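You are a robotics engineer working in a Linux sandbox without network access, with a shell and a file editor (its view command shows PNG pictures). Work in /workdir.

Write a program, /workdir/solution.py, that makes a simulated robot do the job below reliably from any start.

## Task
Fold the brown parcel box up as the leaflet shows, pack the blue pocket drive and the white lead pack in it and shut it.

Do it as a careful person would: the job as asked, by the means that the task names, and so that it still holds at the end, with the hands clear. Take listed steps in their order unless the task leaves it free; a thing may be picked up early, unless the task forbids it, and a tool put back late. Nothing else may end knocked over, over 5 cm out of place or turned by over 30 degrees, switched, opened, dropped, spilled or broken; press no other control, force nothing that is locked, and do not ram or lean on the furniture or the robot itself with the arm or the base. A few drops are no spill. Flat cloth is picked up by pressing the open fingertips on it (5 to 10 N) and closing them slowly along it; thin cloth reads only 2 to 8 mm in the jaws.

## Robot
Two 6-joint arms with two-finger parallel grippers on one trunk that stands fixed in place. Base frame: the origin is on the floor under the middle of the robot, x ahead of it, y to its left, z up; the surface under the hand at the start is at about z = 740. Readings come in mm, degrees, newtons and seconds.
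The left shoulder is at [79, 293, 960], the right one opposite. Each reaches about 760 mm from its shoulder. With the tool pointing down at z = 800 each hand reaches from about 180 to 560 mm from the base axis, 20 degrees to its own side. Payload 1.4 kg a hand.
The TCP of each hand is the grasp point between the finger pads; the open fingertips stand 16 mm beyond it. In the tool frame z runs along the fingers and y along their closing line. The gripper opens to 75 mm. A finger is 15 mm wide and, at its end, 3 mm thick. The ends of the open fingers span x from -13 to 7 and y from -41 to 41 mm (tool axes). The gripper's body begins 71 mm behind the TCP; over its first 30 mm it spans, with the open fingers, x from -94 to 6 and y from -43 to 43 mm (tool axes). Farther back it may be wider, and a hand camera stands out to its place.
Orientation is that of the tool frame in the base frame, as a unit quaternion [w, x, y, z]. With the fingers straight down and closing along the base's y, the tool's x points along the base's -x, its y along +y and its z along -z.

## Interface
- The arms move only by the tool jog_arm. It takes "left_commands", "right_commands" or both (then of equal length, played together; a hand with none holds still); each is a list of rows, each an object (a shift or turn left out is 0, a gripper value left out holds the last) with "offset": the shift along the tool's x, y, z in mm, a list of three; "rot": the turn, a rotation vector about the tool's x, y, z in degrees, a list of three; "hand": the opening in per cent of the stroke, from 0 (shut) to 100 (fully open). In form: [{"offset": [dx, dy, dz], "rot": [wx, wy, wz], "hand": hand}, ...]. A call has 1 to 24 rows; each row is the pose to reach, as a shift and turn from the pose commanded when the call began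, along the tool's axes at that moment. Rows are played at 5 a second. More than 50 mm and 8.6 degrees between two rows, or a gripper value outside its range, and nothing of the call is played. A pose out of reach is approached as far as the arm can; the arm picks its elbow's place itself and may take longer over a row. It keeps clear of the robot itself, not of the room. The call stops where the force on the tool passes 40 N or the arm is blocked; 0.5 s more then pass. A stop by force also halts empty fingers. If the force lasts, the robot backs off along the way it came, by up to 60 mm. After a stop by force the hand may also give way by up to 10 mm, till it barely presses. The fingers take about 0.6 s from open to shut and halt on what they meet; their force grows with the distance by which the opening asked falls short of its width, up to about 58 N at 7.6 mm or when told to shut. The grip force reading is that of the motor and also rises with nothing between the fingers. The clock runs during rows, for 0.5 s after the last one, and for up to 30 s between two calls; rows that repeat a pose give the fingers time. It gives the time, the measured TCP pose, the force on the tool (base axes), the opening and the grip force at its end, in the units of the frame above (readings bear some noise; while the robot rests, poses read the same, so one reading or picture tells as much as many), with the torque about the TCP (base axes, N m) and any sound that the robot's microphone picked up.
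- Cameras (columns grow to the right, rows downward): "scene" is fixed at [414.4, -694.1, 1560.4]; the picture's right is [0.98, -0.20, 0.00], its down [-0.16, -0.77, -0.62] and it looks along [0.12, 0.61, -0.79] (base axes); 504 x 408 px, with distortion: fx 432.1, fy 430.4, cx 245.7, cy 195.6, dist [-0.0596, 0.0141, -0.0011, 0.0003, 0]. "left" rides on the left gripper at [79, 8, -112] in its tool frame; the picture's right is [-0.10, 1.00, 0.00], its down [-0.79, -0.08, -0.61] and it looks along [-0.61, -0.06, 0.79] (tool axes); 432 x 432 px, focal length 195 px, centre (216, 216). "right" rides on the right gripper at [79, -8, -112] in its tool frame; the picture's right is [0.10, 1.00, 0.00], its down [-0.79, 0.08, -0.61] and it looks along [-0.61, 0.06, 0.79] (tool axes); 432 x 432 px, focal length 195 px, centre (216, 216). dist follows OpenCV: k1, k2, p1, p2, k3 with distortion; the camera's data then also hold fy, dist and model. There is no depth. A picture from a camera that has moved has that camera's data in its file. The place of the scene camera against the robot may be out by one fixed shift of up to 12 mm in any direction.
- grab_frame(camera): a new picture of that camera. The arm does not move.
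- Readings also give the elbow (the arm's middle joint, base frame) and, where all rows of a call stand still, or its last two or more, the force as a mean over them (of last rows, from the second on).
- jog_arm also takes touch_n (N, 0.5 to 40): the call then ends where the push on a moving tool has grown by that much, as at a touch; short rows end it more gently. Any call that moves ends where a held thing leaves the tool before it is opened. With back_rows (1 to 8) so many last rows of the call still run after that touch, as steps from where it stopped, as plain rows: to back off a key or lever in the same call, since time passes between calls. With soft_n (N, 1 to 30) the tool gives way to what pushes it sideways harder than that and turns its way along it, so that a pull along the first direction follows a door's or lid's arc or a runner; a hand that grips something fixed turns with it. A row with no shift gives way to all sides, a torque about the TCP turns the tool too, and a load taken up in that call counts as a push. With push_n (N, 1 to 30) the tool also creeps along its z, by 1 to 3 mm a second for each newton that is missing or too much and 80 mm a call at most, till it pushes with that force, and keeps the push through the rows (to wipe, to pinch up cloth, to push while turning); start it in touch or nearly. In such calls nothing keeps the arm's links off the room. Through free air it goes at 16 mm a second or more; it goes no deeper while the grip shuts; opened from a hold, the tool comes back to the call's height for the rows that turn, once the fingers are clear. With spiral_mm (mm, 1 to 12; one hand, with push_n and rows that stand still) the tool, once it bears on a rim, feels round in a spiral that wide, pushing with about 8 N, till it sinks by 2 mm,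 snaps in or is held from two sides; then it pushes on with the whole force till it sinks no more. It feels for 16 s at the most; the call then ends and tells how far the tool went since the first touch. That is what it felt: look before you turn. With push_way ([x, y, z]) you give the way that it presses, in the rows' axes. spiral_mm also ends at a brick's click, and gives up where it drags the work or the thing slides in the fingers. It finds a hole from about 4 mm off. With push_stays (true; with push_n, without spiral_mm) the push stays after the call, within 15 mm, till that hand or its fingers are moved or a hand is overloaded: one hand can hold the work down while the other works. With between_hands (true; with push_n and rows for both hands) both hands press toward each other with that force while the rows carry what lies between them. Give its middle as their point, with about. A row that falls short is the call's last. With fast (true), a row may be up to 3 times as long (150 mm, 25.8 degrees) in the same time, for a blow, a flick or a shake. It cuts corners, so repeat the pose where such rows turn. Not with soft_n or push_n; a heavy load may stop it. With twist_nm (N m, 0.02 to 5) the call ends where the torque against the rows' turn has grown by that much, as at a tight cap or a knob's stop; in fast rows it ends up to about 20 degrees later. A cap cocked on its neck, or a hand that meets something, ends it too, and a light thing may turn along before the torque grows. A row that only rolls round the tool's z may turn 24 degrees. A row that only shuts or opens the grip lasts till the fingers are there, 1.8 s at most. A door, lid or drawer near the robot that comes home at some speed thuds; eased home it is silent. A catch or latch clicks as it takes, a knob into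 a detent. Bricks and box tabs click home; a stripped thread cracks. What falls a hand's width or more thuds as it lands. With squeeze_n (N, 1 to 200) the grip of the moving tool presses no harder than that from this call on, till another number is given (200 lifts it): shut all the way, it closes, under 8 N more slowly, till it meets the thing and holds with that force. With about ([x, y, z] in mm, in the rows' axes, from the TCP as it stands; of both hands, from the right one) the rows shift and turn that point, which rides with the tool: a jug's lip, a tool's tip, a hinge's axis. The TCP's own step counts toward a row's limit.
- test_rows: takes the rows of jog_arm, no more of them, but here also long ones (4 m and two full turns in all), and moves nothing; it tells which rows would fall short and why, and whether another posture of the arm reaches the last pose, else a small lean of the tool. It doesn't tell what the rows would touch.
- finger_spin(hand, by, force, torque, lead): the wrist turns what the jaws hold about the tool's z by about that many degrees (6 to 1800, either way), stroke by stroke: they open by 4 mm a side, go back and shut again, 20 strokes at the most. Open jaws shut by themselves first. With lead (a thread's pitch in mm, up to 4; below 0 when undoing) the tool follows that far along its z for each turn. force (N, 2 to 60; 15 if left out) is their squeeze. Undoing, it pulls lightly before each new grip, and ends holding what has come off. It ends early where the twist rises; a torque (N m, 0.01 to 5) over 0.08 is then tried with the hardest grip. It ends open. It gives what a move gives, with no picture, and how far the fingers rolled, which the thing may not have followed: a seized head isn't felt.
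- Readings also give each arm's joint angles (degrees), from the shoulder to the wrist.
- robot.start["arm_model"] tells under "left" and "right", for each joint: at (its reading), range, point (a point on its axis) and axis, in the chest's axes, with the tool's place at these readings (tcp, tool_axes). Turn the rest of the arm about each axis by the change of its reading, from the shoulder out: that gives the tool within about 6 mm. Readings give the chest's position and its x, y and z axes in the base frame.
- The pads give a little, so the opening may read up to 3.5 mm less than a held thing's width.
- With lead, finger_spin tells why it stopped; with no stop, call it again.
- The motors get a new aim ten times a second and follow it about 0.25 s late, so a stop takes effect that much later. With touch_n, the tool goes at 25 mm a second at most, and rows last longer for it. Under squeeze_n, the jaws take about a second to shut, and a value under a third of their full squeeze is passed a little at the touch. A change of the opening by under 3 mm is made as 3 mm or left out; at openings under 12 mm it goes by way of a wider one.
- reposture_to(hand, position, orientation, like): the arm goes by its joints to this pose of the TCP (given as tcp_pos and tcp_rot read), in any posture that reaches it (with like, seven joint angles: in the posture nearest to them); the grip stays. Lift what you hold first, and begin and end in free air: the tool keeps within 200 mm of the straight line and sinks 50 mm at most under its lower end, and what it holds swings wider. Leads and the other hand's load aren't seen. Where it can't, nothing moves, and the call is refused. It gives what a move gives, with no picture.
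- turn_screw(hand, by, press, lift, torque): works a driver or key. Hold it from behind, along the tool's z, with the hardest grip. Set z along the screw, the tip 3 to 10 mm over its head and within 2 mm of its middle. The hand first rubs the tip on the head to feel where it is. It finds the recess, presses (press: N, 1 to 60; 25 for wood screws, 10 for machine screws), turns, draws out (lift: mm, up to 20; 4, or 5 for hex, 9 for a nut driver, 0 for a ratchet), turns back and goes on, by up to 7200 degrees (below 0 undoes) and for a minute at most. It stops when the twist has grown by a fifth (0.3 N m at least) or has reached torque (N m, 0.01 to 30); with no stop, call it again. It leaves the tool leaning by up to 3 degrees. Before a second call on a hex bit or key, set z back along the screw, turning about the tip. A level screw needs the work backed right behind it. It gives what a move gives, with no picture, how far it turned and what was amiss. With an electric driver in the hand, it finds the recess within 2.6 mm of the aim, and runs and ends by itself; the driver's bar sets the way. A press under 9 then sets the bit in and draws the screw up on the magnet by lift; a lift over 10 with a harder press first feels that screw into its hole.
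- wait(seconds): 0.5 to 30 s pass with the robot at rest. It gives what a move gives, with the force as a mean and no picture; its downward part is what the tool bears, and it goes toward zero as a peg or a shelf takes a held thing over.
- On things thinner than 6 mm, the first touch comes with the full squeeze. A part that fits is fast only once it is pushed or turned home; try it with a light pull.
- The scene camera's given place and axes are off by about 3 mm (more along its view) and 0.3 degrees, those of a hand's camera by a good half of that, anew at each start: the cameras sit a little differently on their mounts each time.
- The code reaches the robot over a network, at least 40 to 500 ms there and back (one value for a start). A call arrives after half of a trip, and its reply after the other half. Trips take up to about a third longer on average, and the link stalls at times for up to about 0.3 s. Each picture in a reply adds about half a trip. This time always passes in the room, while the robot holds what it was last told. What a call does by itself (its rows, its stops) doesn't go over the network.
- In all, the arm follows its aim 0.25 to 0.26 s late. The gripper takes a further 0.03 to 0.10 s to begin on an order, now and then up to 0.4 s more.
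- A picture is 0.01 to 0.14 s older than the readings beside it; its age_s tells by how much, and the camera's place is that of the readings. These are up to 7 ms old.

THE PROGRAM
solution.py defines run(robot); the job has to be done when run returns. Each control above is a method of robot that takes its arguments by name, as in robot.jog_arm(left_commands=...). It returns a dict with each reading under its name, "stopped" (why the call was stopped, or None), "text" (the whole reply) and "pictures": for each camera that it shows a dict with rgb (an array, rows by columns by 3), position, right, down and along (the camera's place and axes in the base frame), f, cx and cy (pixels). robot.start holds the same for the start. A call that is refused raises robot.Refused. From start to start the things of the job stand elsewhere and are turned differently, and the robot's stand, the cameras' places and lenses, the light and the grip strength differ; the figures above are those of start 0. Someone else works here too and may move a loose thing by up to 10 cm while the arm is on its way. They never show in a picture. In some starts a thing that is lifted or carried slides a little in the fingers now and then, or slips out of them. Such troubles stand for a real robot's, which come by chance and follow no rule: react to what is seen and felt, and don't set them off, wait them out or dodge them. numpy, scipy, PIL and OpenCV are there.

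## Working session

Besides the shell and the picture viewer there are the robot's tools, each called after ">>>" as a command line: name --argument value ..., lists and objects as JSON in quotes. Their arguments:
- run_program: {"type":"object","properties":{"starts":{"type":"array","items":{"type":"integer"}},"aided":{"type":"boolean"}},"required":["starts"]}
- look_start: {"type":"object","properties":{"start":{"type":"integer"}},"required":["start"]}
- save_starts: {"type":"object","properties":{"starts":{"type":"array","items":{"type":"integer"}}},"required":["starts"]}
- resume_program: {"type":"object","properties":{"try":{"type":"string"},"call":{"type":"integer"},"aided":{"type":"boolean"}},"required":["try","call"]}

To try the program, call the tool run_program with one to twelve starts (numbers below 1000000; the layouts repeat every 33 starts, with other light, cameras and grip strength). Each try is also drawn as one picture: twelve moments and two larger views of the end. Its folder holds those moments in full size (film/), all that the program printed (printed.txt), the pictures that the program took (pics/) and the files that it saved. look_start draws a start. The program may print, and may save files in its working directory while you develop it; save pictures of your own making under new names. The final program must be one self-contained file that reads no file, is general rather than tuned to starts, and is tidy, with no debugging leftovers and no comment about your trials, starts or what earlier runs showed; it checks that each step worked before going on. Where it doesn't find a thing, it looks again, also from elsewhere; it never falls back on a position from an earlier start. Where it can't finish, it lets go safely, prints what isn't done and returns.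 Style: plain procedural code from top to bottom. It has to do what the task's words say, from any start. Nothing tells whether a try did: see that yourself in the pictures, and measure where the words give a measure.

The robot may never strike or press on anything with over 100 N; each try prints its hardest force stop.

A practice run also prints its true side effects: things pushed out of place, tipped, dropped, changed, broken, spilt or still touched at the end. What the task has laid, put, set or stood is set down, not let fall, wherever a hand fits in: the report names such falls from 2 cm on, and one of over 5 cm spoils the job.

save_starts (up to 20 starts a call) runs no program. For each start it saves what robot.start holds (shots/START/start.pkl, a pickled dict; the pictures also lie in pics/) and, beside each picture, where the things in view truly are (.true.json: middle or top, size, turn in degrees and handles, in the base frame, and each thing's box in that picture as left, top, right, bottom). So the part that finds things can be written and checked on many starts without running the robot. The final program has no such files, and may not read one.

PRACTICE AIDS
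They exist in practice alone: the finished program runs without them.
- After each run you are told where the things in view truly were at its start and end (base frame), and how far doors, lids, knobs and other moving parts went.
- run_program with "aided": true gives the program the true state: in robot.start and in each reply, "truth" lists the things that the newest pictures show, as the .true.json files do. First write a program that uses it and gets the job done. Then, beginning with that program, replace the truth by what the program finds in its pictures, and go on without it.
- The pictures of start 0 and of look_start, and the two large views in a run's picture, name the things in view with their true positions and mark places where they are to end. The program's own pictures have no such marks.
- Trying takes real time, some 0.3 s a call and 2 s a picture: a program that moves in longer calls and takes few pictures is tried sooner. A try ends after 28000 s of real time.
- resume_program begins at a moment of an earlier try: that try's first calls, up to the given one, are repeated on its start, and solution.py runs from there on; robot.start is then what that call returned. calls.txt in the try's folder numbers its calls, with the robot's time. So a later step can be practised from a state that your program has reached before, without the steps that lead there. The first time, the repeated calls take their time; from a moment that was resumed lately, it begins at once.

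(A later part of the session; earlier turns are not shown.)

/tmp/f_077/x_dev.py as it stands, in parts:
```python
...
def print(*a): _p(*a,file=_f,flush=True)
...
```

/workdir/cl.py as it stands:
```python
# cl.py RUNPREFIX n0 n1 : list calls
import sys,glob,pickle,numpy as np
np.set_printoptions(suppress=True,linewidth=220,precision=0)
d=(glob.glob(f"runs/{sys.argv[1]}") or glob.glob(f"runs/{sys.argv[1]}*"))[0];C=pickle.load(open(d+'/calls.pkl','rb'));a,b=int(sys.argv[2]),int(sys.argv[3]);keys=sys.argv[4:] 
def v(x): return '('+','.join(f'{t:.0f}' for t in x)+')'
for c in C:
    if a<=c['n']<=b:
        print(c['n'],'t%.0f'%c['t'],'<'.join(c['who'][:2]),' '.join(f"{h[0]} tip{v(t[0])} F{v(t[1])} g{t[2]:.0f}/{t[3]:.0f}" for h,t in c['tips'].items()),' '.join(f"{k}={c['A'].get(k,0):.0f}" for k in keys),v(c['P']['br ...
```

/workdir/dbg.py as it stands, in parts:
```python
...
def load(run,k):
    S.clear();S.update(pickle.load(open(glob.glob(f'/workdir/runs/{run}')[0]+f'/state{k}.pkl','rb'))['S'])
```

View /workdir/v/b.png

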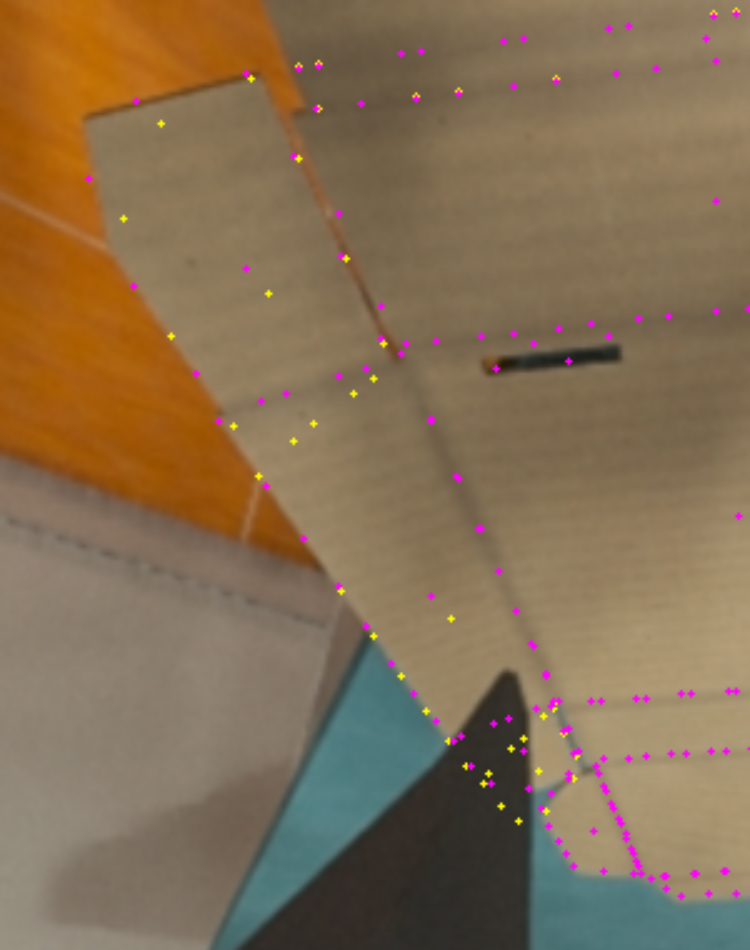

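```bash
cd /workdir; cat > t27.py <<'E'
import glob,re,collections
bad=[];N=collections.Counter()
for d in sorted(glob.glob('runs/0[67]*')):
    try: L=open(d+'/out.txt').read().split('\n')
    except: continue
    for l in L:
        if ' look ' not in l: continue
        for k,e,t in re.findall(r'(\S+)=(-?\d+)\((-?\d+)\)',l):
            if k[0] in 'sw' or k=='fl':
                b=min(int(e)//20,4);N[k[0],b]+=1
                if abs(int(e)-int(t))>9: bad.append((d[5:],l.split()[0],k,e,t))
print(sorted(N.items()))
for b in bad: print(*b)
E
python3 t27.py | head -70; python3 so2.py 079 | cut -c1-900
```

```text
[(('f', -1), 63), (('f', 0), 45), (('f', 1), 37), (('f', 2), 191), (('f', 3), 67), (('s', -1), 97), (('s', 0), 209), (('s', 1), 163), (('s', 2), 40), (('s', 3), 308), (('s', 4), 776), (('w', -1), 20), (('w', 0), 200), (('w', 1), 103), (('w', 2), 76), (('w', 3), 130), (('w', 4), 134)]
070_start0 449 fl 57 36
070_start0 461 fl 56 36
070_start0 475 fl 53 38
070_start16 543 fl 48 38
070_start2 468 fl 49 38
070_start2 480 fl 54 44
070_start20 579 fl 54 37
070_start20 591 fl 49 36
070_start22 147 s- 32 19
075_start54 596 w+ 103 89
075_start57 415 fl 58 69
076_start34 467 w+ 32 45
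076_start34 513 w- 57 47
076_start60 190 s+ 38 19
076_start65 525 fl 57 42
076_start65 545 fl 55 42
077_start54 426 fl 60 70
077_start62 410 w- 44 66
079_start124 153 s+ 52 19
079_start124 202 s+ 63 10
079_start124 252 s+ 63 10
079_start124 304 s+ 64 10
079_start124 354 s+ 65 9
079_start124 372 s+ 64 9
079_start124 390 s+ 64 9
079_start124 398 s+ 65 9
079_start124 406 s+ 66 9
079_start124 414 s+ 65 9
079_start124 422 s+ 66 9
079_start124 430 s+ 66 9
079_start124 438 s+ 66 9
079_start124 446 s+ 66 9
079_start36 453 fl 64 74
## 079_start102
Calibrating the arms: the blank was moved.
  |1@93,t204  |2@93,t204  |3@238,t553  |4@308,t671 !340 lock row 14 (right): the force on the tool passed its limi 
Locking the front wall: stopped in row 14 (right hand): the force on the tool passed its limit at 51 N (the readings are from after the stop); the commanded pose is now the measured one.
 !341 back_off row 2 (right): the force on the tool passed its limit !364 lock click, click']  |5@383,t838  |6@504,t1100  |7@531,t1152  |8@580,t1237 
spoil False
END t 1295.8 B89 be+:90 be-:90 fl87 F89 fe+:90 fe-:90 I90 L93 s+:90 s-:89 T89 w+:90 w-:90 {'brown': array([ 411., -120.,    6.,    1.,    0.]), 'blue ': array([ 377., -116.,  -84.,   11.,    0.]), 'white': array([ 445., -113.,   9
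## 079_start107
Calibrating the arms: the blank was moved.
  |1@90,t216  |2@90,t216 !156 act row 16 (right): 40N  |3@232,t557  |4@314,t710 !346 lock row 14 (right): the force on the tool passed its limi 
Locking the front wall: stopped in row 14 (right hand): the force on the tool passed its limit at 52 N (the readings are from after the stop); the commanded pose is now the measured one.
 !347 back_off row 3 (right): the force on the tool passed its limit !368 lock click, click']  |5@385,t883 
442 t1010 LOOK FAILED [ 388 -108  366] err [ 0.3 -3.9  0.6]
 469[380,-101,366]E5;  |6@518,t1180 531[363,-49,348]E5;  |7@543,t1230  |8@585,t1317 
spoil False
END t 1379.3 B88 be+:90 be-:90 fl87 F89 fe+:90 fe-:90 I90 L92 s+:90 s-:89 T89 w+:90 w-:90 {'brown': array([ 355., -108.,    0.,    1.,    0.]), 'blue ': array([318., -96.,  90.,  11.,   0.]), 'white': array([ 389., -107.,  -90.,
## 079_start115
|1@49,t108  |2@58,t132 !107 act row 8 (right): 40N 
192 t498 LOOK FAILED [ 468 -276  222] err [ 49.1 -37.4  21.9]
212 t548 LOOK FAILED [ 468 -276  222] err [ 43.1 -34.4  17.9]
  |3@291,t770  |4@412,t1002 !448 lock click, click']  |5@463,t1114  |6@590,t1421  |7@616,t1475  |8@672,t1589 
spoil False
END t 1665.2 B88 be+:90 be-:90 fl87 F89 fe+:90 fe-:90 I91 L93 s+:90 s-:89 T88 w+:90 w-:90 {'brown': array([472.,  16., 179.,   1.,   0.]), 'blue ': array([436.,  18.,  89.,  11.,   0.]), 'white': array([506.,  15., -91.,  13.,   0
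## 079_start119
|1@50,t113  |2@68,t159  |3@194,t468  |4@285,t640 !323 lock click, click']  |5@341,t770  |6@445,t1003  |7@471,t1059  |8@502,t1116 
spoil False
END t 1172.9 B88 be+:90 be-:90 fl87 F89 fe+:90 fe-:90 I90 L93 s+:90 s-:89 T89 w+:90 w-:91 {'brown': array([ 360.,   -3., -174.,    1.,    0.]), 'blue ': array([326.,  -7., -85.,  11.,   0.]), 'white': array([397.,  -2.,  95.,  13.
## 079_start124
|1@48,t103  |2@68,t154 271[418,22,220]E4; 279[418,22,220]E4; 
FAILED Folding the side+ did not work be-:-2 fe-:-2 s+:9 s-:82
## 079_start131
|1@49,t117  |2@49,t117 
60 t142 LOOK FAILED [386 -88 153] err [-2.  -6.5 -1.8]
  |3@183,t450  |4@264,t611 !300 lock click, click']  |5@315,t730  |6@409,t950  |7@425,t986  |8@457,t1053 
spoil False
END t 1119.0 B88 be+:94 be-:92 fl87 F89 fe+:90 fe-:90 I92 L92 s+:90 s-:89 T87 w+:90 w-:91 {'brown': array([400., -83., 179.,   1.,   0.]), 'blue ': array([365., -82., -91.,  11.,   0.]), 'white': array([435., -87.,  89.,  13.,   0
## 079_start34
|1@57,t112  |2@66,t139 !91 act row 16 (right): 40N  |3@200,t459  |4@301,t638 !338 lock click, click']  |5@356,t761  |6@490,t1067  |7@516,t1120  |8@568,t1218 
spoil True
599 t1287 LOOK FAILED [445 -12 180] err [-1.4  0.9 -0.1] L=91(51)
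END t 1342.1 B88 be+:89 be-:90 fl86 F89 fe+:90 fe-:90 I91 L94 s+:90 s-:89 T88 w+:89 w-:89 {'brown': array([440., -21., 180.,   1.,   0.]), 'blue ': array([405., -19., -90.,  11.,   0.]), 'white': array([478., -24., -91.,  13.,   0
## 079_start36
|1@51,t124  |2@51,t124 
103 t253 LOOK FAILED [ 376 -189   14] err [0.4 0.6 0.8] s+=0(0)
  |3@152,t372  |4@237,t550 !269 lock row 14 (right): the force on the tool passed its limi 
Locking the front wall: stopped in row 14 (right hand): the force on the tool passed its limit at 48 N (the readings are from after the stop); the commanded pose is now the measured one.
 !270 back_off row 2 (right): the force on the tool passed its limit !291 lock click, click']  |5@308,t733  |6@449,t1105  |7@474,t1161  |8@524,t1260 
spoil False
END t 1325.6 B88 be+:92 be-:91 fl88 F89 fe+:90 fe-:90 I89 L92 s+:91 s-:89 T90 w+:90 w-:91 {'brown': array([ 412., -116.,    6.,    1.,    0.]), 'blue ': array([ 377., -112.,  -84.,   11.,    0.]), 'white': array([ 447., -111.,   9
## 079_start41
Calibrating the arms: the blank was moved.
  |1@95,t215  |2@95,t215  |3@233,t533  |4@314,t679 !361 front_press click, click']  |5@368,t805  |6@483,t1064  |7@508,t1112  |8@558,t1210 
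spoil False
END t 1270.6 B88 be+:90 be-:90 fl87 F89 fe+:90 fe-:90 I90 L93 s+:90 s-:89 T89 w+:91 w-:91 {'brown': array([382., -98.,   5.,   1.,   0.]), 'blue ': array([348., -94.,  95.,  11.,   0.]), 'white': array([414., -92., -85.,  13.,   0
## 079_start45
|1@52,t118  |2@61,t142 !97 act row 10 (right): 40N  |3@190,t443  |4@273,t596 !309 lock click, click']  |5@324,t711  |6@410,t910  |7@426,t945  |8@458,t1009 
spoil True
479 t1063 LOOK FAILED [386 -83 178] err [-0.7  1.3 -0.6] L=91(50)
END t 1123.1 B88 be+:90 be-:90 fl86 F89 fe+:90 fe-:90 I91 L94 s+:89 s-:89 T88 w+:90 w-:90 {'brown': array([390., -91., 178.,   1.,   0.]), 'blue ': array([355., -89.,  88.,  11.,   0.]), 'white': array([424., -95.,  88.,  13.,   0
## 079_start54
|1@50,t124  |2@78,t193 !106 act row 16 (right): 40N  |3@202,t482  |4@273,t614 !309 lock click, click']  |5@324,t730  |6@414,t939  |7@430,t974  |8@460,t1031 
spoil False
END t 1092.6 B88 be+:90 be-:90 fl88 F89 fe+:90 fe-:90 I91 L92 s+:89 s-:89 T88 w+:91 w-:91 {'brown': array([ 379., -109.,  173.,    1.,    0.]), 'blue ': array([ 344., -106.,  -97.,   11.,    0.]), 'white': array([ 414., -117.,   8
## 079_start64
|1@50,t108  |2@50,t108  |3@168,t376  |4@250,t524 !286 lock row 4 (left): the force on the tool passed its limit  
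Locking the front wall: stopped in row 4 (left hand): the force on the tool passed its limit at 52 N (the readings are from after the stop); the commanded pose is now the measured one.
 !287 back_off row 2 (left): the force on the tool passed its limit  !289 back_off row 3 (left): the force on the tool passed its limit  !290 back_off row 3 (left): the force on the tool passed its limit  !321 lock click, click'] 
327 t693 LOOK FAILED [ 380 -123  180] err [-26.9   2.5 -49.8]
  |5@358,t758  |6@457,t970  |7@473,t1003  |8@502,t1053 
spoil False
END t 1132.7 B88 be+:91 be-:91 fl86 F89 fe+:90 fe-:90 I86 L94 s+:90 s-:90 T94 w+:90 w-:91 {'brown': array([ 392., -107.,  174.,    1.,    0.]), 'blue ': array([ 357., -105.,   84.,   11.,    0.]), 'white': array([ 426., -116.,  -9
```

```bash
cd /workdir; python3 cl.py 079_start102 336 343 front top inner | cut -c1-260; python3 cl.py 079_start64 278 300 front top inner | cut -c1-250;  python3 cl.py 079_start64 318 330 front top inner | cut -c1-250
```

```text
336 t720 hold:1266<pin_base:1477 l tip(3,44,2) F(-0,-0,21) g0/16 front=31 top=1 inner=1 (411,-170,6,1,0)
337 t724 travel:652<go_to:657 r tip(-1,-203,92) F(-0,1,1) g38/0 front=31 top=1 inner=1 (411,-170,6,1,0)
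338 t729 lock:1510<fold_front:1525 r tip(-0,-74,65) F(-4,-3,3) g38/0 front=94 top=27 inner=13 (411,-170,6,1,0)
339 t733 lock:1510<fold_front:1525 r tip(-1,-72,37) F(0,1,8) g38/1 front=88 top=88 inner=12 (411,-170,6,1,0)
340 t736 lock:1511<fold_front:1525 r tip(4,-70,43) F(-0,-3,16) g39/0 front=89 top=89 inner=12 (408,-169,6,1,0) stopped in row 14 (right hand): the force on the tool passed its limit at 51 N (the readings are from after the stop); the commanded pose is now the 
341 t737 back_off:700<fold_front:1525 r tip(8,-69,45) F(-1,-1,14) g36/0 front=91 top=88 inner=11 (405,-164,5,1,0) stopped in row 2 (right hand): the force on the tool passed its limit at 53 N (the readings are from after the stop); the commanded pose is now th
342 t742 back_off:700<fold_front:1525 r tip(-1,-74,53) F(1,-0,-0) g38/0 front=84 top=66 inner=7 (410,-167,6,1,0)
343 t747 back_off:700<fold_front:1525 r tip(-1,-201,84) F(0,1,-2) g38/0 front=50 top=52 inner=5 (410,-167,6,1,0)
278 t575 travel:652<go_to:657 l tip(-1,-202,91) F(0,0,0) g38/0 front=32 top=1 inner=1 (391,-132,179,1,0)
279 t581 lock:1510<fold_front:1525 l tip(-2,-73,66) F(3,-4,5) g38/0 front=94 top=28 inner=13 (391,-132,179,1,0)
280 t585 lock:1510<fold_front:1525 l tip(-2,-76,37) F(-0,-2,11) g38/2 front=83 top=93 inner=12 (391,-132,179,1,0)
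281 t589 lock:1511<fold_front:1525 l tip(-1,-75,36) F(-1,-6,30) g28/0 front=83 top=91 inner=16 (391,-132,179,1,0)
282 t592 lock:1512<fold_front:1525 l tip(0,-77,36) F(-1,-3,31) g21/51 front=84 top=90 inner=18 (391,-132,179,1,0)
283 t594 let_go:1270<lock:1513 r tip(0,38,96) F(4,-0,0) g0/30 front=84 top=90 inner=19 (391,-132,179,1,0)
284 t598 travel:652<go_to:657 r tip(64,20,120) F(-1,-0,1) g0/30 front=84 top=88 inner=23 (391,-132,179,1,0)
285 t600 lock:1515<fold_front:1525 r tip(65,-80,59) F(-1,0,2) g0/30 front=85 top=87 inner=26 (391,-132,179,1,0)
286 t601 lock:1516<fold_front:1525 l tip(3,-74,45) F(2,-6,14) g20/12 r tip(66,-81,55) F(-1,0,-2) g0/30 front=85 top=90 inner=23 (388,-133,180,1,0) stopped in row 4 (left hand): the force on the tool passed its limit at 52 N (the readings are from aft
287 t602 back_off:700<fold_front:1525 l tip(6,-78,49) F(-6,1,14) g8/0 r tip(66,-79,53) F(0,-1,-1) g0/30 front=82 top=87 inner=13 (386,-134,180,1,0) stopped in row 2 (left hand): the force on the tool passed its limit at 48 N (the readings are from af
288 t604 back_off:700<fold_front:1525 r tip(65,22,118) F(-5,2,-2) g0/30 front=87 top=88 inner=13 (386,-134,180,1,0)
289 t605 back_off:700<fold_front:1525 l tip(12,-74,50) F(3,-5,13) g13/0 front=87 top=80 inner=13 (382,-137,-180,1,0) stopped in row 3 (left hand): the force on the tool passed its limit at 44 N (the readings are from after the stop); the commanded po
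290 t606 back_off:700<fold_front:1525 l tip(19,-79,51) F(-1,0,10) g28/0 front=84 top=82 inner=14 (378,-138,-179,1,0) stopped in row 3 (left hand): the force on the tool passed its limit at 44 N (the readings are from after the stop); the commanded po
291 t611 back_off:700<fold_front:1525 l tip(-6,-74,52) F(1,-0,-0) g38/0 front=78 top=69 inner=14 (393,-146,179,1,0)
292 t616 back_off:700<fold_front:1525 l tip(-5,-201,83) F(5,-1,-1) g38/0 front=51 top=52 inner=12 (395,-161,179,1,0)
293 t617 back_off:700<fold_front:1525 l tip(-6,-201,83) F(1,-1,-0) g38/0 front=51 top=52 inner=12 (395,-161,179,1,0)
294 t618 rise:676<view_from:741 l tip(-9,-200,106) F(-0,-1,-1) g38/0 front=51 top=52 inner=12 (395,-161,179,1,0)
295 t619 anchor:628<travel:641  front=51 top=52 inner=12 (395,-161,179,1,0)
296 t623 travel:652<view_from:742 l tip(0,-131,114) F(0,-1,0) g75/0 front=51 top=52 inner=12 (395,-161,179,1,0)
298 t624 anchor:628<travel:641  front=51 top=52 inner=12 (395,-161,179,1,0)
299 t628 travel:652<view_from:742 r tip(0,130,115) F(3,-0,-0) g75/0 front=51 top=52 inner=12 (395,-161,179,1,0)
318 t670 let_go:1270<lock:1513 r tip(1,40,96) F(-1,1,-1) g0/40 front=90 top=72 inner=108 (385,-121,179,2,0)
319 t674 travel:652<go_to:657 r tip(64,21,120) F(2,-1,2) g0/40 front=90 top=73 inner=108 (385,-121,179,2,0)
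320 t676 lock:1515<fold_front:1525 r tip(65,-80,59) F(2,0,2) g0/40 front=90 top=73 inner=108 (384,-121,179,2,0)
321 t679 lock:1516<fold_front:1525 l tip(-11,-79,11) F(2,-3,-0) g9/23 r tip(65,-80,54) F(-1,0,-2) g0/40 front=90 top=94 inner=87 (385,-118,-180,3,1) heard: click, click
322 t682 lock:1517<fold_front:1525 r tip(61,17,114) F(-5,-19,-17) g0/40 front=90 top=94 inner=86 (394,-199,-163,54,22)
323 t685 lock:1518<fold_front:1525 l tip(-10,-126,114) F(1,1,-1) g75/0 front=89 top=94 inner=85 (403,-124,-128,51,12)
324 t689 travel:652<view_from:742 l tip(-0,-130,110) F(2,-1,-0) g75/0 front=89 top=94 inner=85 (403,-125,-128,51,12)
326 t693 travel:652<view_from:742 r tip(1,130,111) F(3,-1,0) g75/0 front=89 top=94 inner=85 (411,-124,-131,2,0)
328 t697 travel:652<park:688 l tip(83,-502,191) F(-0,0,1) g75/0 front=89 top=94 inner=85 (411,-124,-131,2,0)
329 t700 travel:652<park:688 r tip(78,317,190) F(-1,-1,-2) g75/0 front=89 top=94 inner=85 (411,-124,-131,2,0)
```

```bash
cd /workdir; python3 so2.py 079_start115 2 | cut -c1-1800| head -8; python3 cl.py 079_start115 182 215 side+ side- | cut -c1-200
```

```text
## 079_start115
|1@49,t108  |2@58,t132 62[524,-112,171] s-=-1(0); 72[455,-205,173]; 81[457,-207,172] s-=11(11); 93[442,-206,172] s-=27(24); 103[466,-220,171]; !107 act row 8 (right): 40N 114[466,-219,172] s-=29(25); 123[450,-217,171] s-=41(35); 132[449,-216,170] s-=68(67) fe-=8(-0) be-=0(-0); 140[436,-215,172] s-=77(76) fe-=-2(-1) be-=-1(-1); 150[449,-145,180]; 160[437,-146,181] s-=81(80) fe-=-2(-0) be-=-0(-0); 170[448,-143,181]; 180[435,-144,182] s-=83(82) fe-=-1(0) be-=1(0); 182[434,-143,182] s+=-0(0); 
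192 t498 LOOK FAILED [ 468 -276  222] err [ 49.1 -37.4  21.9]
 202[419,-240,200] s-=74(73); 
212 t548 LOOK FAILED [ 468 -276  222] err [ 43.1 -34.4  17.9]
 222[427,-242,204] s-=71(70); 232[464,-276,222]; 241[464,-275,222] s+=9(9); 250[473,-270,222] s+=33(26); 259[450,-292,222]; 266[452,-288,223] s+=62(62); 275[491,-258,223] s+=69(74) fe+=1(-1) be+=0(-1); 283[455,-293,223]; 291[469,-282,222] s+=82(79) fe+=4(-1) be+=-1(-1);  |3@291,t770 295[466,-285,221] fe+=0(-1) s+=83(79); 307[486,-103,196]; 315[496,13,180]; 329[496,10,179] fe+=90(90) s+=81(79); 333[497,9,179] fe-=0(0) s-=82(81); 342[464,26,174]; 356[465,24,174] fe-=91(92) s-=84(83); 360[465,22,174] be+=1(0) s+=80(79); 369[486,26,174]; 384[487,24,174] be+=87(93) s+=80(79); 388[487,24,174] be-=2(1) s-=83(82); 397[463,24,185]; 412[462,23,185] be-=86(92) s-=84(83);  |4@412,t1002 416[462,23,185] F=1(0); 434[462,23,185] F=31(30) T=0(1); 437[462,23,185] F=31(30) T=-1(1); !448 lock click, click'] 454[464,15,188]; 463[464,15,188];  |5@463,t1114 466[465,13,188] fl=-2(0); 473[465,13,188] fl=19(18); 480[466,11,188] fl=53(52); 487[466,9,188] fl=69(71); 489[466,9,188] w+=-0(0); 497[518,-18,168]; 507[519,-20,169] w+=17(17); 515[499,-22,169]; 524[501,-26,168] w+=40(40); 532[516,-67,163]; 541[516,-69,162] w+=70(70); 549[516,-81,162]; 559[520,-83,162] w+=90(90); 561[520,-83,162] w-=1(1); 568[520,-83,162] w-=13(12); 575[516,-74,159] w-=36(36); 582[517,-74,159] w-=71(70); 590[518,-75,160] w-=90(91);  |6@590,t1421 594[517,-75,160] fl=67(67); 603[460,-12,185]E3; 616[462,-16,185] B=28(30) L=2(-0) fl=45(54);  |7@616,t1475 618[462,-17,186]; 631[462,-16,186]; 657[462,-16,186]; 670[462,-17,186];  |8@672,t1589 
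spoil False
 676[461,-16,185] B=27(30) L=4(-0); 685[470,23,180]; 703[472,21,180] L=96(93); 
183 t480 travel:652<carry_box:1111 r tip(-43,9,109) F(-1,0,0) g39/0 side+=0 side-=82 (435,-146,-178,1,0)
184 t482 travel:652<carry_box:1111 r tip(-87,1,99) F(8,2,-1) g39/0 side+=0 side-=82 (435,-146,-178,1,0)
185 t484 carry_box:1112<ready_for:1135 r tip(-86,1,30) F(-0,1,1) g39/0 side+=0 side-=82 (435,-146,-178,1,0)
186 t485 carry_box:1113<ready_for:1135 r tip(-83,1,28) F(-5,0,1) g2/52 side+=0 side-=90 (435,-147,-178,1,0)
187 t487 carry_box:1114<ready_for:1135 r tip(-61,69,37) F(12,-4,5) g6/52 side+=0 side-=77 (410,-243,-156,13,6)
188 t489 carry_box:1116<ready_for:1135 r tip(-87,-1,87) F(0,-0,-1) g38/0 side+=0 side-=73 (420,-242,-160,1,0)
189 t491 rise:676<view_from:741 r tip(-88,-3,111) F(-6,5,1) g38/0 side+=0 side-=73 (420,-242,-160,1,0)
190 t496 travel:652<view_from:742 r tip(4,79,111) F(-4,4,-0) g75/0 side+=0 side-=73 (420,-242,-160,1,0)
191 t498 travel:652<view_from:742 r tip(0,89,110) F(3,-3,-0) g75/0 side+=0 side-=73 (420,-242,-160,1,0)
193 t502 travel:652<park:688 r tip(235,10,191) F(-2,1,0) g75/0 side+=0 side-=73 (420,-242,-160,1,0)
195 t506 travel:652<view_from:742 l tip(-111,-154,202) F(-0,0,1) g75/0 side+=0 side-=73 (420,-242,-160,1,0)
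197 t509 travel:652<view_from:742 r tip(114,126,202) F(1,-5,-1) g75/0 side+=0 side-=73 (420,-242,-160,1,0)
199 t513 travel:652<park:688 l tip(-101,-623,189) F(-3,1,1) g75/0 side+=0 side-=73 (420,-242,-160,1,0)
200 t515 travel:652<park:688 r tip(181,145,192) F(-2,1,1) g75/0 side+=0 side-=73 (420,-242,-160,1,0)
201 t519 travel:652<view_from:742 r tip(2,90,111) F(3,-1,0) g75/0 side+=0 side-=73 (420,-242,-160,1,0)
203 t529 travel:652<carry_box:1111 r tip(-41,17,106) F(7,-1,-1) g38/0 side+=0 side-=73 (420,-242,-160,1,0)
204 t532 travel:652<carry_box:1111 r tip(-91,0,98) F(0,0,0) g38/0 side+=0 side-=73 (420,-242,-160,1,0)
205 t533 carry_box:1112<ready_for:1135 r tip(-92,1,28) F(1,0,1) g38/0 side+=0 side-=73 (420,-242,-160,1,0)
206 t535 carry_box:1113<ready_for:1135 r tip(-83,0,26) F(-4,1,1) g2/52 side+=0 side-=90 (418,-240,-160,1,0)
207 t537 carry_box:1114<ready_for:1135 r tip(-83,-0,35) F(11,-6,2) g5/52 side+=0 side-=78 (410,-244,-156,13,6)
208 t539 carry_box:1116<ready_for:1135 r tip(-91,-1,87) F(-2,2,-0) g38/0 side+=0 side-=70 (426,-245,-156,2,0)
209 t540 rise:676<view_from:741 r tip(-92,0,111) F(5,-5,-1) g38/0 side+=0 side-=70 (426,-245,-156,2,0)
210 t546 travel:652<view_from:742 r tip(3,79,110) F(-8,7,1) g75/0 side+=0 side-=70 (426,-245,-156,2,0)
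211 t548 travel:652<view_from:742 r tip(0,89,110) F(-3,3,1) g75/0 side+=0 side-=70 (426,-245,-156,2,0)
213 t552 travel:652<park:688 r tip(235,8,191) F(-0,-1,-1) g75/0 side+=0 side-=70 (426,-245,-156,2,0)
215 t556 travel:652<view_from:742 l tip(-110,-156,201) F(0,-5,-2) g75/0 side+=0 side-=70 (426,-245,-156,2,0)
```

```bash
cd /workdir; cat f/d_motion.py
```

```text
# ---------------------------------------------------------------- moving

def call(name, **arguments):
    try:
        reply = getattr(S['robot'], name)(**arguments)
    except S['robot'].Refused as refusal:
        raise Failed(f'a call was refused ({refusal})')
    if name != 'grab_frame':
        S['reply'] = reply
    S['clicks'] += str(reply.get('heard', '')).count('click')
    return reply


def reachable(hand, T):
    q, stretch = joints_for(hand, T)
    return T if stretch > 0 and (LOW < q).all() and (q < HIGH).all() else chain(hand, np.clip(q, LOW, HIGH))[2]


def play(moves, mm=40.0, rest=1, **options):
    """Runs the hands through their lists of (commanded pose, jaws) together, in rows of mm at the most."""
    rows = {hand: [(S['command'][hand], S['jaws'][hand])] for hand in moves}
    for i in range(max(map(len, moves.values())) + rest):
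        legs = {hand: (rows[hand][-1], path[min(i, len(path) - 1)]) for hand, path in moves.items()}
        n = int(max(max(np.divide(apart(a[0], b[0]), (mm, 8.2))) for a, b in legs.values())) + 1
        for hand, (a, b) in legs.items():
            for t in np.arange(1, n + 1) / n:
                rows[hand].append((reachable(hand, blend(a[0], b[0], t)), a[1] + t * (b[1] - a[1])))
    rows = {hand: path[1:] for hand, path in rows.items()}
    while all(rows.values()):
        for hand, path in rows.items():
            steps = [(inv(S['command'][hand]) @ T, jaws) for T, jaws in path[:24]]
            options[hand + '_commands'] = [dict(offset=D[:3, 3].tolist(), rot=turn_vector(D[:3, :3]).tolist(),
                                                hand=float(np.clip(100 * jaws / OPEN, 0, 100))) for D, jaws in steps]
        reply = call('jog_arm', **options)
        stop = reply['stopped'] or ''
        short = max([0.0] + [float(n) + 1 for n in re.findall(r'short by ([\d.]+) mm', reply['text'])])
        row = re.search(r'row (\d+)', stop) or re.search(r'as far as the arm can: row (\d+)', reply['text'])
        done = int(row.group(1)) if row else len(steps)
        sure = max(done - 2, 0) if stop or short else done
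        S['trail'].append({hand: [(S['command'][hand], S['jaws'][hand])] + path[:sure] for hand, path in rows.items()})
        for hand, path in rows.items():
            S['command'][hand], S['jaws'][hand] = path[done - 1]
            if stop or short > 10:
                S['command'][hand] = read_pose(reply, hand)
            if stop or short or 'push_n' in options:
                S['adrift'].add(hand)
            rows[hand] = path[done:] or (path[-1:] if stop else [])
        if short > 10:
            for hand in rows:
                anchor(hand)
            raise Failed('a pose was out of reach')
        if stop and 'left the tool' not in stop:
            S['stops'] += 1
            raise Failed(stop)
        if stop and S['carrying']:
            S['trail'] = []
            raise Failed(stop)
        if stop or short and all(rows.values()):
            return play(rows, mm, 0, **options)


def follow(paths, mm=40.0, rest=1, **options):
    """Runs the hands through waypoints given in the box's frame."""
    B = pose_of(S['box'])
    follow_in_room({hand: [moved(B, point) for point in path] for hand, path in paths.items()}, mm, rest, **options)


def follow_in_room(paths, mm=40.0, rest=1, **options):
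    play({hand: [(command_for(hand, point), point['jaws']) for point in path] for hand, path in paths.items()},
         mm, rest, **options)


def anchor(hand):
    """Rows count from the commanded pose, which pushes and stops alter: in free air, sets it anew."""
    reply = S['reply']
    distance, angle = apart(read_pose(reply, hand), S['command'][hand])
    if hand in S['adrift'] or distance > 5 or angle > 1.5:
        T = S['command'][hand] = reachable(hand, read_pose(reply, hand))
        S['adrift'].discard(hand)
        with suppress(Failed):
            call('reposture_to', hand=hand, position=T[:3, 3].tolist(), like=list(reply[hand + '_joint angles']),
                 orientation=np.roll(Rotation.from_matrix(T[:3, :3]).as_quat(), 1).tolist())


def forget_trail(hand):
    for moves in S['trail']:
        moves.pop(hand, None)


def travel(hand, waypoint):
    """Goes through free air to a waypoint in the room: by the joints, not sinking and not swinging out on the way."""
    for _ in range(2):
        forget_trail(hand)
        anchor(hand)
        ends = [S['command'][hand], command_for(hand, waypoint)]
        if max(apart(*ends)) < 0.5 and S['jaws'][hand] == waypoint['jaws']:
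            return
        start, end = (joints_for(hand, T)[0] for T in ends)
        n = int(max(np.abs(end - start).max() / 6, apart(*ends)[0] / 40)) + 2
        poses = [chain(hand, q)[2] for q in np.linspace(start, end, n)]
        first, last = clearance(hand, np.array(ends))
        for k, T in enumerate(poses):
            T[2, 3] = max(T[2, 3], np.interp(k, (0, n - 1), (ends[0][2, 3], ends[1][2, 3])))
            T[:3, 3] += sidestep(hand, T, min(first + 4 * k, last + 4 * (n - 1 - k), 4))
        play({hand: [(T, waypoint['jaws']) for T in poses[1:]]}, 49)
    forget_trail(hand)


def go_to(hand, waypoint):
    travel(hand, moved(pose_of(S['box']), waypoint))


def hand_now(hand):
    """The waypoint at which the hand stands."""
    T = true_pose(hand, read_pose(S['reply'], hand), S['fit'][hand])
    return touch(at(T, (-3, 0, TIP)), T[:3, :3], jaws=S['jaws'][hand])


def above(hand, waypoint, height):
    """The waypoint at that height: straight up, or a little toward the shoulder where the arm is stretched."""
    climb, inward = TABLE + height - waypoint['point'][2], unit((arm_base(hand) - waypoint['point']) * (1, 1, 0))
    tops = [beside(waypoint, climb * Z + shift * inward) for shift in (0, 15, 30, 60, 90)]
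    return tops[np.minimum(reach_margin(hand, np.array([top['pose'] for top in tops])), 1).argmax()]


def rise(hand, height):
    here = hand_now(hand)
    if here['point'][2] < TABLE + height - 5:
        follow_in_room({hand: [above(hand, here, height)]}, 30)


def free_height():
    """A height at which a hand passes over all of the box."""
    return max(110.0, points_of(S['box'])[:, 2].max() + 40)


def park(hand):
    spot = touch((300, 410 * SIDE[hand] - 30, TABLE + 190), tool_axes((-1, SIDE[hand], 0)), jaws=OPEN)
    if np.linalg.norm(hand_now(hand)['point'] - spot['point']) > 30:
        rise(hand, min(free_height(), 190))
        travel(hand, spot)


def other(hand):
    return HANDS[hand == 'left']


def back_off():
    """After a step went wrong: the hands go back the way they came, till they are in free air again."""
    S['carrying'] = False
    for moves in [moves for moves in S['trail'][::-1] if moves]:
        with suppress(Failed):
            play({hand: rows[::-1] for hand, rows in moves.items()}, 49, 0)
    S['trail'] = []


def until(what, done, act, tries):
    """Acts and looks again till the step is seen to be done."""
    for left in range(tries, -1, -1):
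        try:
            S['trail'] = []
            if done():
                return
            if left:
                act()
        except Failed as trouble:
            print(f'{what}: {trouble}.')
            back_off()
    raise Failed(what + ' did not work')
```

```bash
cd /workdir; cat > t28.py <<'E'
# t28.py RUN n1 n2 ...: show the pictures of these calls
import sys,glob,pickle,cv2,numpy as np
d=glob.glob(f'runs/{sys.argv[1]}')[0]
shots={s['n']:s for s in pickle.load(open(d+'/shots.pkl','rb'))}
ims=[cv2.resize(shots[int(n)]['pic']['rgb'][...,::-1],(500,450)) for n in sys.argv[2:]]
while len(ims)%3: ims.append(0*ims[0])
cv2.imwrite('v/a.png',np.vstack([np.hstack(ims[i:i+3]) for i in range(0,len(ims),3)]))
E
python3 t28.py 079_start115 182 192 194 196 198 202; python3 cl.py 079_start115 222 232 side+ side- | cut -c1-200
cat > t29.py <<'E'
import glob,pickle
for d in sorted(glob.glob('runs/0[67]*')):
    try: C=pickle.load(open(d+'/calls.pkl','rb'))
    except: continue
    ev=[(c['n'],c['who'][0],int(c['P']['brown parcel box'][3]),int(c['P']['brown parcel box'][4])) for c in C if 'brown parcel box' in c['P'] and c['P']['brown parcel box'][3]>12]
    if ev: print(d[5:],ev[:4])
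E
python3 t29.py
```

```text
223 t578 travel:652<carry_box:1111 r tip(-59,9,105) F(-5,2,1) g38/0 side+=0 side-=70 (426,-245,-156,2,0)
224 t580 travel:652<carry_box:1111 r tip(-92,-1,99) F(6,-2,0) g38/0 side+=0 side-=70 (426,-245,-156,2,0)
225 t582 carry_box:1112<ready_for:1135 r tip(-94,-1,29) F(1,-1,1) g38/0 side+=0 side-=70 (426,-245,-156,2,0)
226 t583 carry_box:1113<ready_for:1135 r tip(-86,-1,28) F(-1,-0,1) g2/52 side+=0 side-=91 (430,-242,-156,2,0)
227 t586 carry_box:1114<ready_for:1135 r tip(-103,22,28) F(-4,2,1) g2/52 side+=0 side-=90 (466,-277,-139,2,0)
228 t588 carry_box:1116<ready_for:1135 r tip(-93,0,88) F(4,-2,-1) g38/0 side+=0 side-=82 (465,-278,-138,2,0)
229 t589 rise:676<view_from:741 r tip(-93,0,112) F(6,-3,-2) g38/0 side+=0 side-=82 (465,-278,-138,2,0)
230 t594 travel:652<view_from:742 r tip(3,79,111) F(3,-3,0) g75/0 side+=0 side-=82 (465,-278,-138,2,0)
231 t596 travel:652<view_from:742 r tip(0,89,111) F(5,-8,-1) g75/0 side+=0 side-=82 (465,-278,-138,2,0)
070_start0 [(454, 'act:1437', 15, 9), (466, 'act:1437', 13, 9)]
070_start20 [(584, 'act:1437', 13, 8)]
070_start22 [(130, 'act:1142', 16, 15), (131, 'act:1143', 16, 26)]
075_start54 [(562, 'act:1565', 42, 30), (563, 'act:1565', 42, 30), (564, 'act:1565', 146, 52), (565, 'act:1565', 115, 58)]
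076_start61 [(285, 'lock:1456', 54, 20), (286, 'lock:1457', 53, 15), (287, 'travel:640', 52, 15)]
077_start34 [(526, 'move_item:1761', 35, 24)]
077_start62 [(285, 'lock:1483', 56, 21), (286, 'lock:1484', 53, 13), (287, 'travel:640', 53, 13)]
079_start115 [(187, 'carry_box:1114', 13, 6), (207, 'carry_box:1114', 13, 6), (449, 'lock:1517', 48, 19)]
079_start64 [(322, 'lock:1517', 54, 22), (323, 'lock:1518', 51, 12), (324, 'travel:652', 51, 12)]
```

View /workdir/v/a.png

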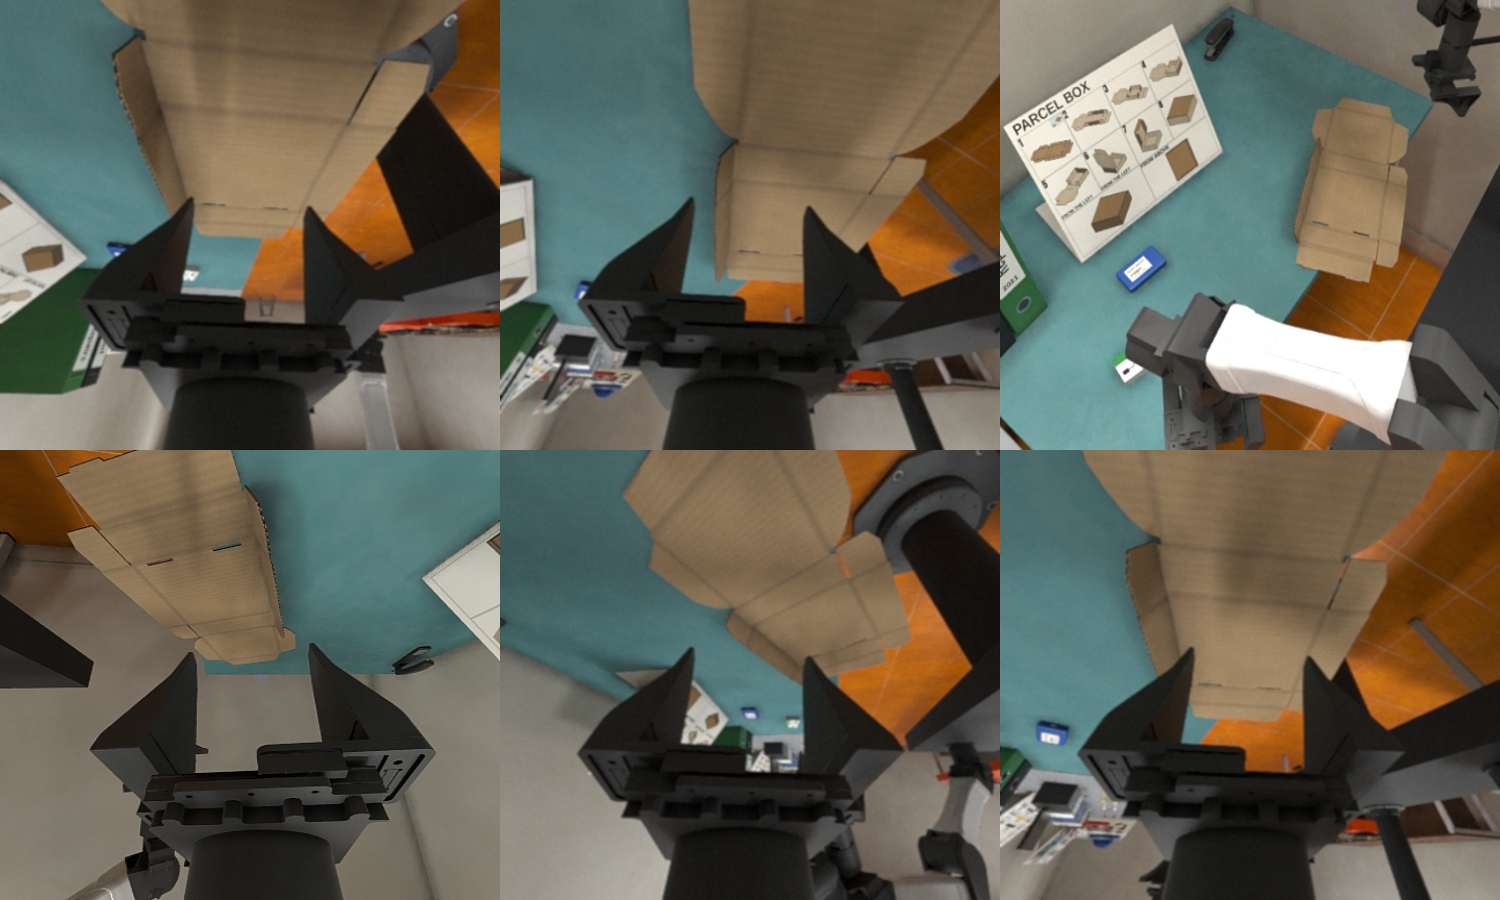

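```bash
cd /workdir; sed -n 1,200p f/a_geometry.py
```

```text
"""Folds a parcel box from its flat blank, packs the drive and the lead pack in it and shuts it."""
import re
from contextlib import suppress

import cv2
import numpy as np
from scipy.optimize import least_squares
from scipy.spatial.transform import Rotation

X, Y, Z = np.eye(3)
NONE = np.zeros(3)
HANDS = ('left', 'right')
SIDE = {'left': 1.0, 'right': -1.0}
TABLE = 740.0
TIP = 16.0
OPEN = 75.0

# What is known during a run: the robot, its last reply, the commanded poses, the fitted arms, the things.
S = {}


class Failed(Exception):
    """A step that did not work."""


# ---------------------------------------------------------------- geometry

def sin(degrees):
    return np.sin(np.radians(degrees))


def cos(degrees):
    return np.cos(np.radians(degrees))


def bearing(y, x):
    return np.degrees(np.arctan2(y, x))


def wrapped(degrees):
    return (degrees + 180) % 360 - 180


def dot(a, b):
    return (a * b).sum(-1)


def unit(v):
    return np.asarray(v, float) / (np.linalg.norm(v, axis=-1, keepdims=True) + 1e-12)


def turn(axis, degrees=1.0):
    return cv2.Rodrigues(np.radians(degrees) * np.asarray(axis, float))[0]


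def turn_vector(R):
    return np.degrees(Rotation.from_matrix(R).as_rotvec())


def frame(p=NONE, R=np.eye(3)):
    T = np.eye(4)
    T[:3, :3], T[:3, 3] = R, p
    return T


def inv(T):
    return frame(-T[:3, :3].T @ T[:3, 3], T[:3, :3].T)


def at(T, points):
    return np.asarray(points, float) @ T[:3, :3].T + T[:3, 3]


def spread_over(frames, points):
    return points @ frames[:, :3, :3].transpose(0, 2, 1) + frames[:, None, :3, 3]


def blend(A, B, t):
    R = A[:3, :3] @ turn(turn_vector(A[:3, :3].T @ B[:3, :3]), t)
    return frame(A[:3, 3] + t * (B[:3, 3] - A[:3, 3]), R)


def apart(A, B):
    return np.linalg.norm(A[:3, 3] - B[:3, 3]), np.linalg.norm(turn_vector(A[:3, :3].T @ B[:3, :3]))


def on_table(places, flip=1.0):
    """Frames on the table for places (x, y, heading); a flip of -1 mirrors the frame's x."""
    x, y, heading = np.moveaxis(np.asarray(places, float), -1, 0)
    T = np.tile(np.eye(4), x.shape + (1, 1))
    T[..., 0, 0], T[..., 1, 0] = flip * cos(heading), flip * sin(heading)
    T[..., 0, 1], T[..., 1, 1] = -sin(heading), cos(heading)
    T[..., 0, 3], T[..., 1, 3], T[..., 2, 3] = x, y, TABLE
    return T


def lattice(*ranges):
    return np.stack(np.meshgrid(*ranges, indexing='ij'), -1).reshape(-1, len(ranges)).astype(float)


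def around(reach, step):
    return np.arange(-int(reach / step), int(reach / step) + 1) * float(step)


def tool_axes(camera_side, lean=0.0):
    """Axes of a tool that points down, its camera to that side and its top leaning the same way."""
    x = unit(camera_side)
    return turn(np.cross(Z, x), lean) @ np.column_stack([x, np.cross(-Z, x), -Z])


def touch(point, R, gap=0.0, push=NONE, way=X, across=-3.0, jaws=None):
    """A waypoint: of jaws open by gap, the fingertip that lies that way is at the point and pushes so there."""
    point = np.asarray(point, float)
    pose = frame(point - R @ (across, np.sign(R[:, 1] @ way) * gap / 2, TIP), R)
    return dict(pose=pose, jaws=gap if jaws is None else jaws, push=np.asarray(push, float), point=point)


def moved(T, waypoint):
    """The waypoint carried along by T; a mirroring T swaps the fingers."""
    pose = T @ waypoint['pose'] @ np.diag([1, np.sign(np.linalg.det(T)), 1, 1])
    return dict(waypoint, pose=pose, push=T[:3, :3] @ waypoint['push'], point=at(T, waypoint['point']))


def beside(waypoint, shift, jaws=None):
    """The waypoint shifted, with no push."""
    return dict(moved(frame(shift), waypoint), push=NONE, jaws=waypoint['jaws'] if jaws is None else jaws)


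# ---------------------------------------------------------------- the arms

UPPER, FORE, WRIST, FORE_BEND = 264.0, 252.2, 74.0, 103.77
WRIST_IN_TOOL = np.array([-44.0, 0.0, -166.3])
LOW = np.array([-140.0, -88.0, 16.0, -88.0, -88.0, -118.0])
HIGH = np.array([140.0, 118.0, 175.0, 88.0, 88.0, 118.0])
LONGEST, STAND = 514.0, 162.0
TOOL_CORNERS = np.array([(105, 0, -112), (-94, 45, -85), (-94, -45, -85), (0, 70, -60), (0, -70, -60)])
TOOL_OUTLINE = np.vstack([TOOL_CORNERS, (-90, 72, -55), (-90, -72, -55)])

# What is fitted for each arm: joint offsets, shift and tilt of its mount, turn and shift of its camera.
ARM_MEAN = np.array([0, 0.5, 0, 0, 0, 0] + [0, 0, -2] + [0, -1.0] + [0, 0, 0] + [0, 0, 0], float)
ARM_SPREAD = np.array([1.5, 1, 1, 3, 3, 3] + [10, 6, 4] + [0.3, 0.4] + [0.2] * 3 + [1.5] * 3, float)

# Degrees for each N m: what a joint bends unread, and what its motor yields; then its play in degrees.
SAG = np.array([0.03, 0.03, 0.06, 0.2, 0.38, 0.12])
GIVE = np.array([0.22, 0.19, 0.28, 4.4, 4.8, 4.6])
PLAY = np.array([0.0, 0.0, 0.0, 0.1, 0.12, 0.2])


def arm_base(hand):
    return np.array([60.0, 300.0 * SIDE[hand], 960.0])


def chain(hand, q):
    """Points and axes of the six joints, and the tool's pose."""
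    out, across, _ = turn(Z, q[0]).T
    rise = np.array([90 - q[1], FORE_BEND - q[1] - q[2], 90 - q[1] - q[2] - q[3]])
    links = np.outer(cos(rise), out) + np.outer(sin(rise), Z)
    shoulder = arm_base(hand) + 20 * out
    elbow = shoulder + UPPER * links[0]
    knuckle = elbow + FORE * links[1]
    wrist = knuckle + WRIST * links[2]
    hinge = sin(rise[2]) * out - cos(rise[2]) * Z
    R = np.column_stack([hinge, across, links[2]]) @ turn(X, q[4]) @ turn(Z, q[5])
    points = np.array([arm_base(hand), shoulder, elbow, knuckle, wrist, wrist])
    return points, np.array([Z, across, across, across, hinge, R[:, 2]]), frame(wrist - R @ WRIST_IN_TOOL, R)


def joints_for(hand, T):
    """Joint angles for tool poses, and by how many mm the arm could stretch farther."""
    R = T[..., :3, :3]
    wrist = R @ WRIST_IN_TOOL + T[..., :3, 3] - arm_base(hand)
    out = unit(wrist * (1, 1, 0))
    across = np.cross(Z, out)
    lean = np.clip(dot(R[..., 2], across), -0.9999, 0.9999)
    link = unit(R[..., 2] - lean[..., None] * across)
    hinge = np.cross(across, link)
    knuckle = wrist - WRIST * link
    r, h = dot(knuckle, out) - 20, knuckle[..., 2]
    d = np.clip(np.hypot(r, h), 20, UPPER + FORE - 0.01)
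    q1 = 90 - bearing(h, r) - np.degrees(np.arccos((UPPER**2 + d**2 - FORE**2) / (2 * UPPER * d)))
    q2 = np.degrees(np.arccos((d**2 - UPPER**2 - FORE**2) / (2 * UPPER * FORE))) + FORE_BEND - 90
    pitch = wrapped(bearing(link[..., 2], dot(link, out)) + 90) - 90
    q = np.stack([bearing(out[..., 1], out[..., 0]), q1, q2, 90 - q1 - q2 - pitch, -np.degrees(np.arcsin(lean)),
                  bearing(-dot(R[..., 1], hinge), dot(R[..., 0], hinge))], -1)
    return q, LONGEST - np.hypot(r, h)


def joint_errors(hand, q, fit):
    """True minus read joint angles: offsets, and sag and play under the arm's weight."""
    points, axes, T = chain(hand, q)
    centres = np.array([points[0], (points[1] + points[2]) / 2, (points[2] + points[3]) / 2,
                        (points[3] + points[4]) / 2, at(T, (-44, 0, -150)), at(T, (-35, 0, -85))])
    weights = np.triu(np.tile([0.0, 14.7, 9.8, 4.9, 3.9, 6.9], (6, 1)))
    lever = (weights @ centres - weights.sum(1)[:, None] * points) / 1000
    torque = lever[:, 0] * axes[:, 1] - lever[:, 1] * axes[:, 0]
    return fit[:6] + SAG * torque + PLAY * np.tanh(torque / 0.05)


def mount(hand, fit):
    return frame(arm_base(hand) + fit[6:9], turn((*fit[9:11], 0))) @ frame(-arm_base(hand))
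```

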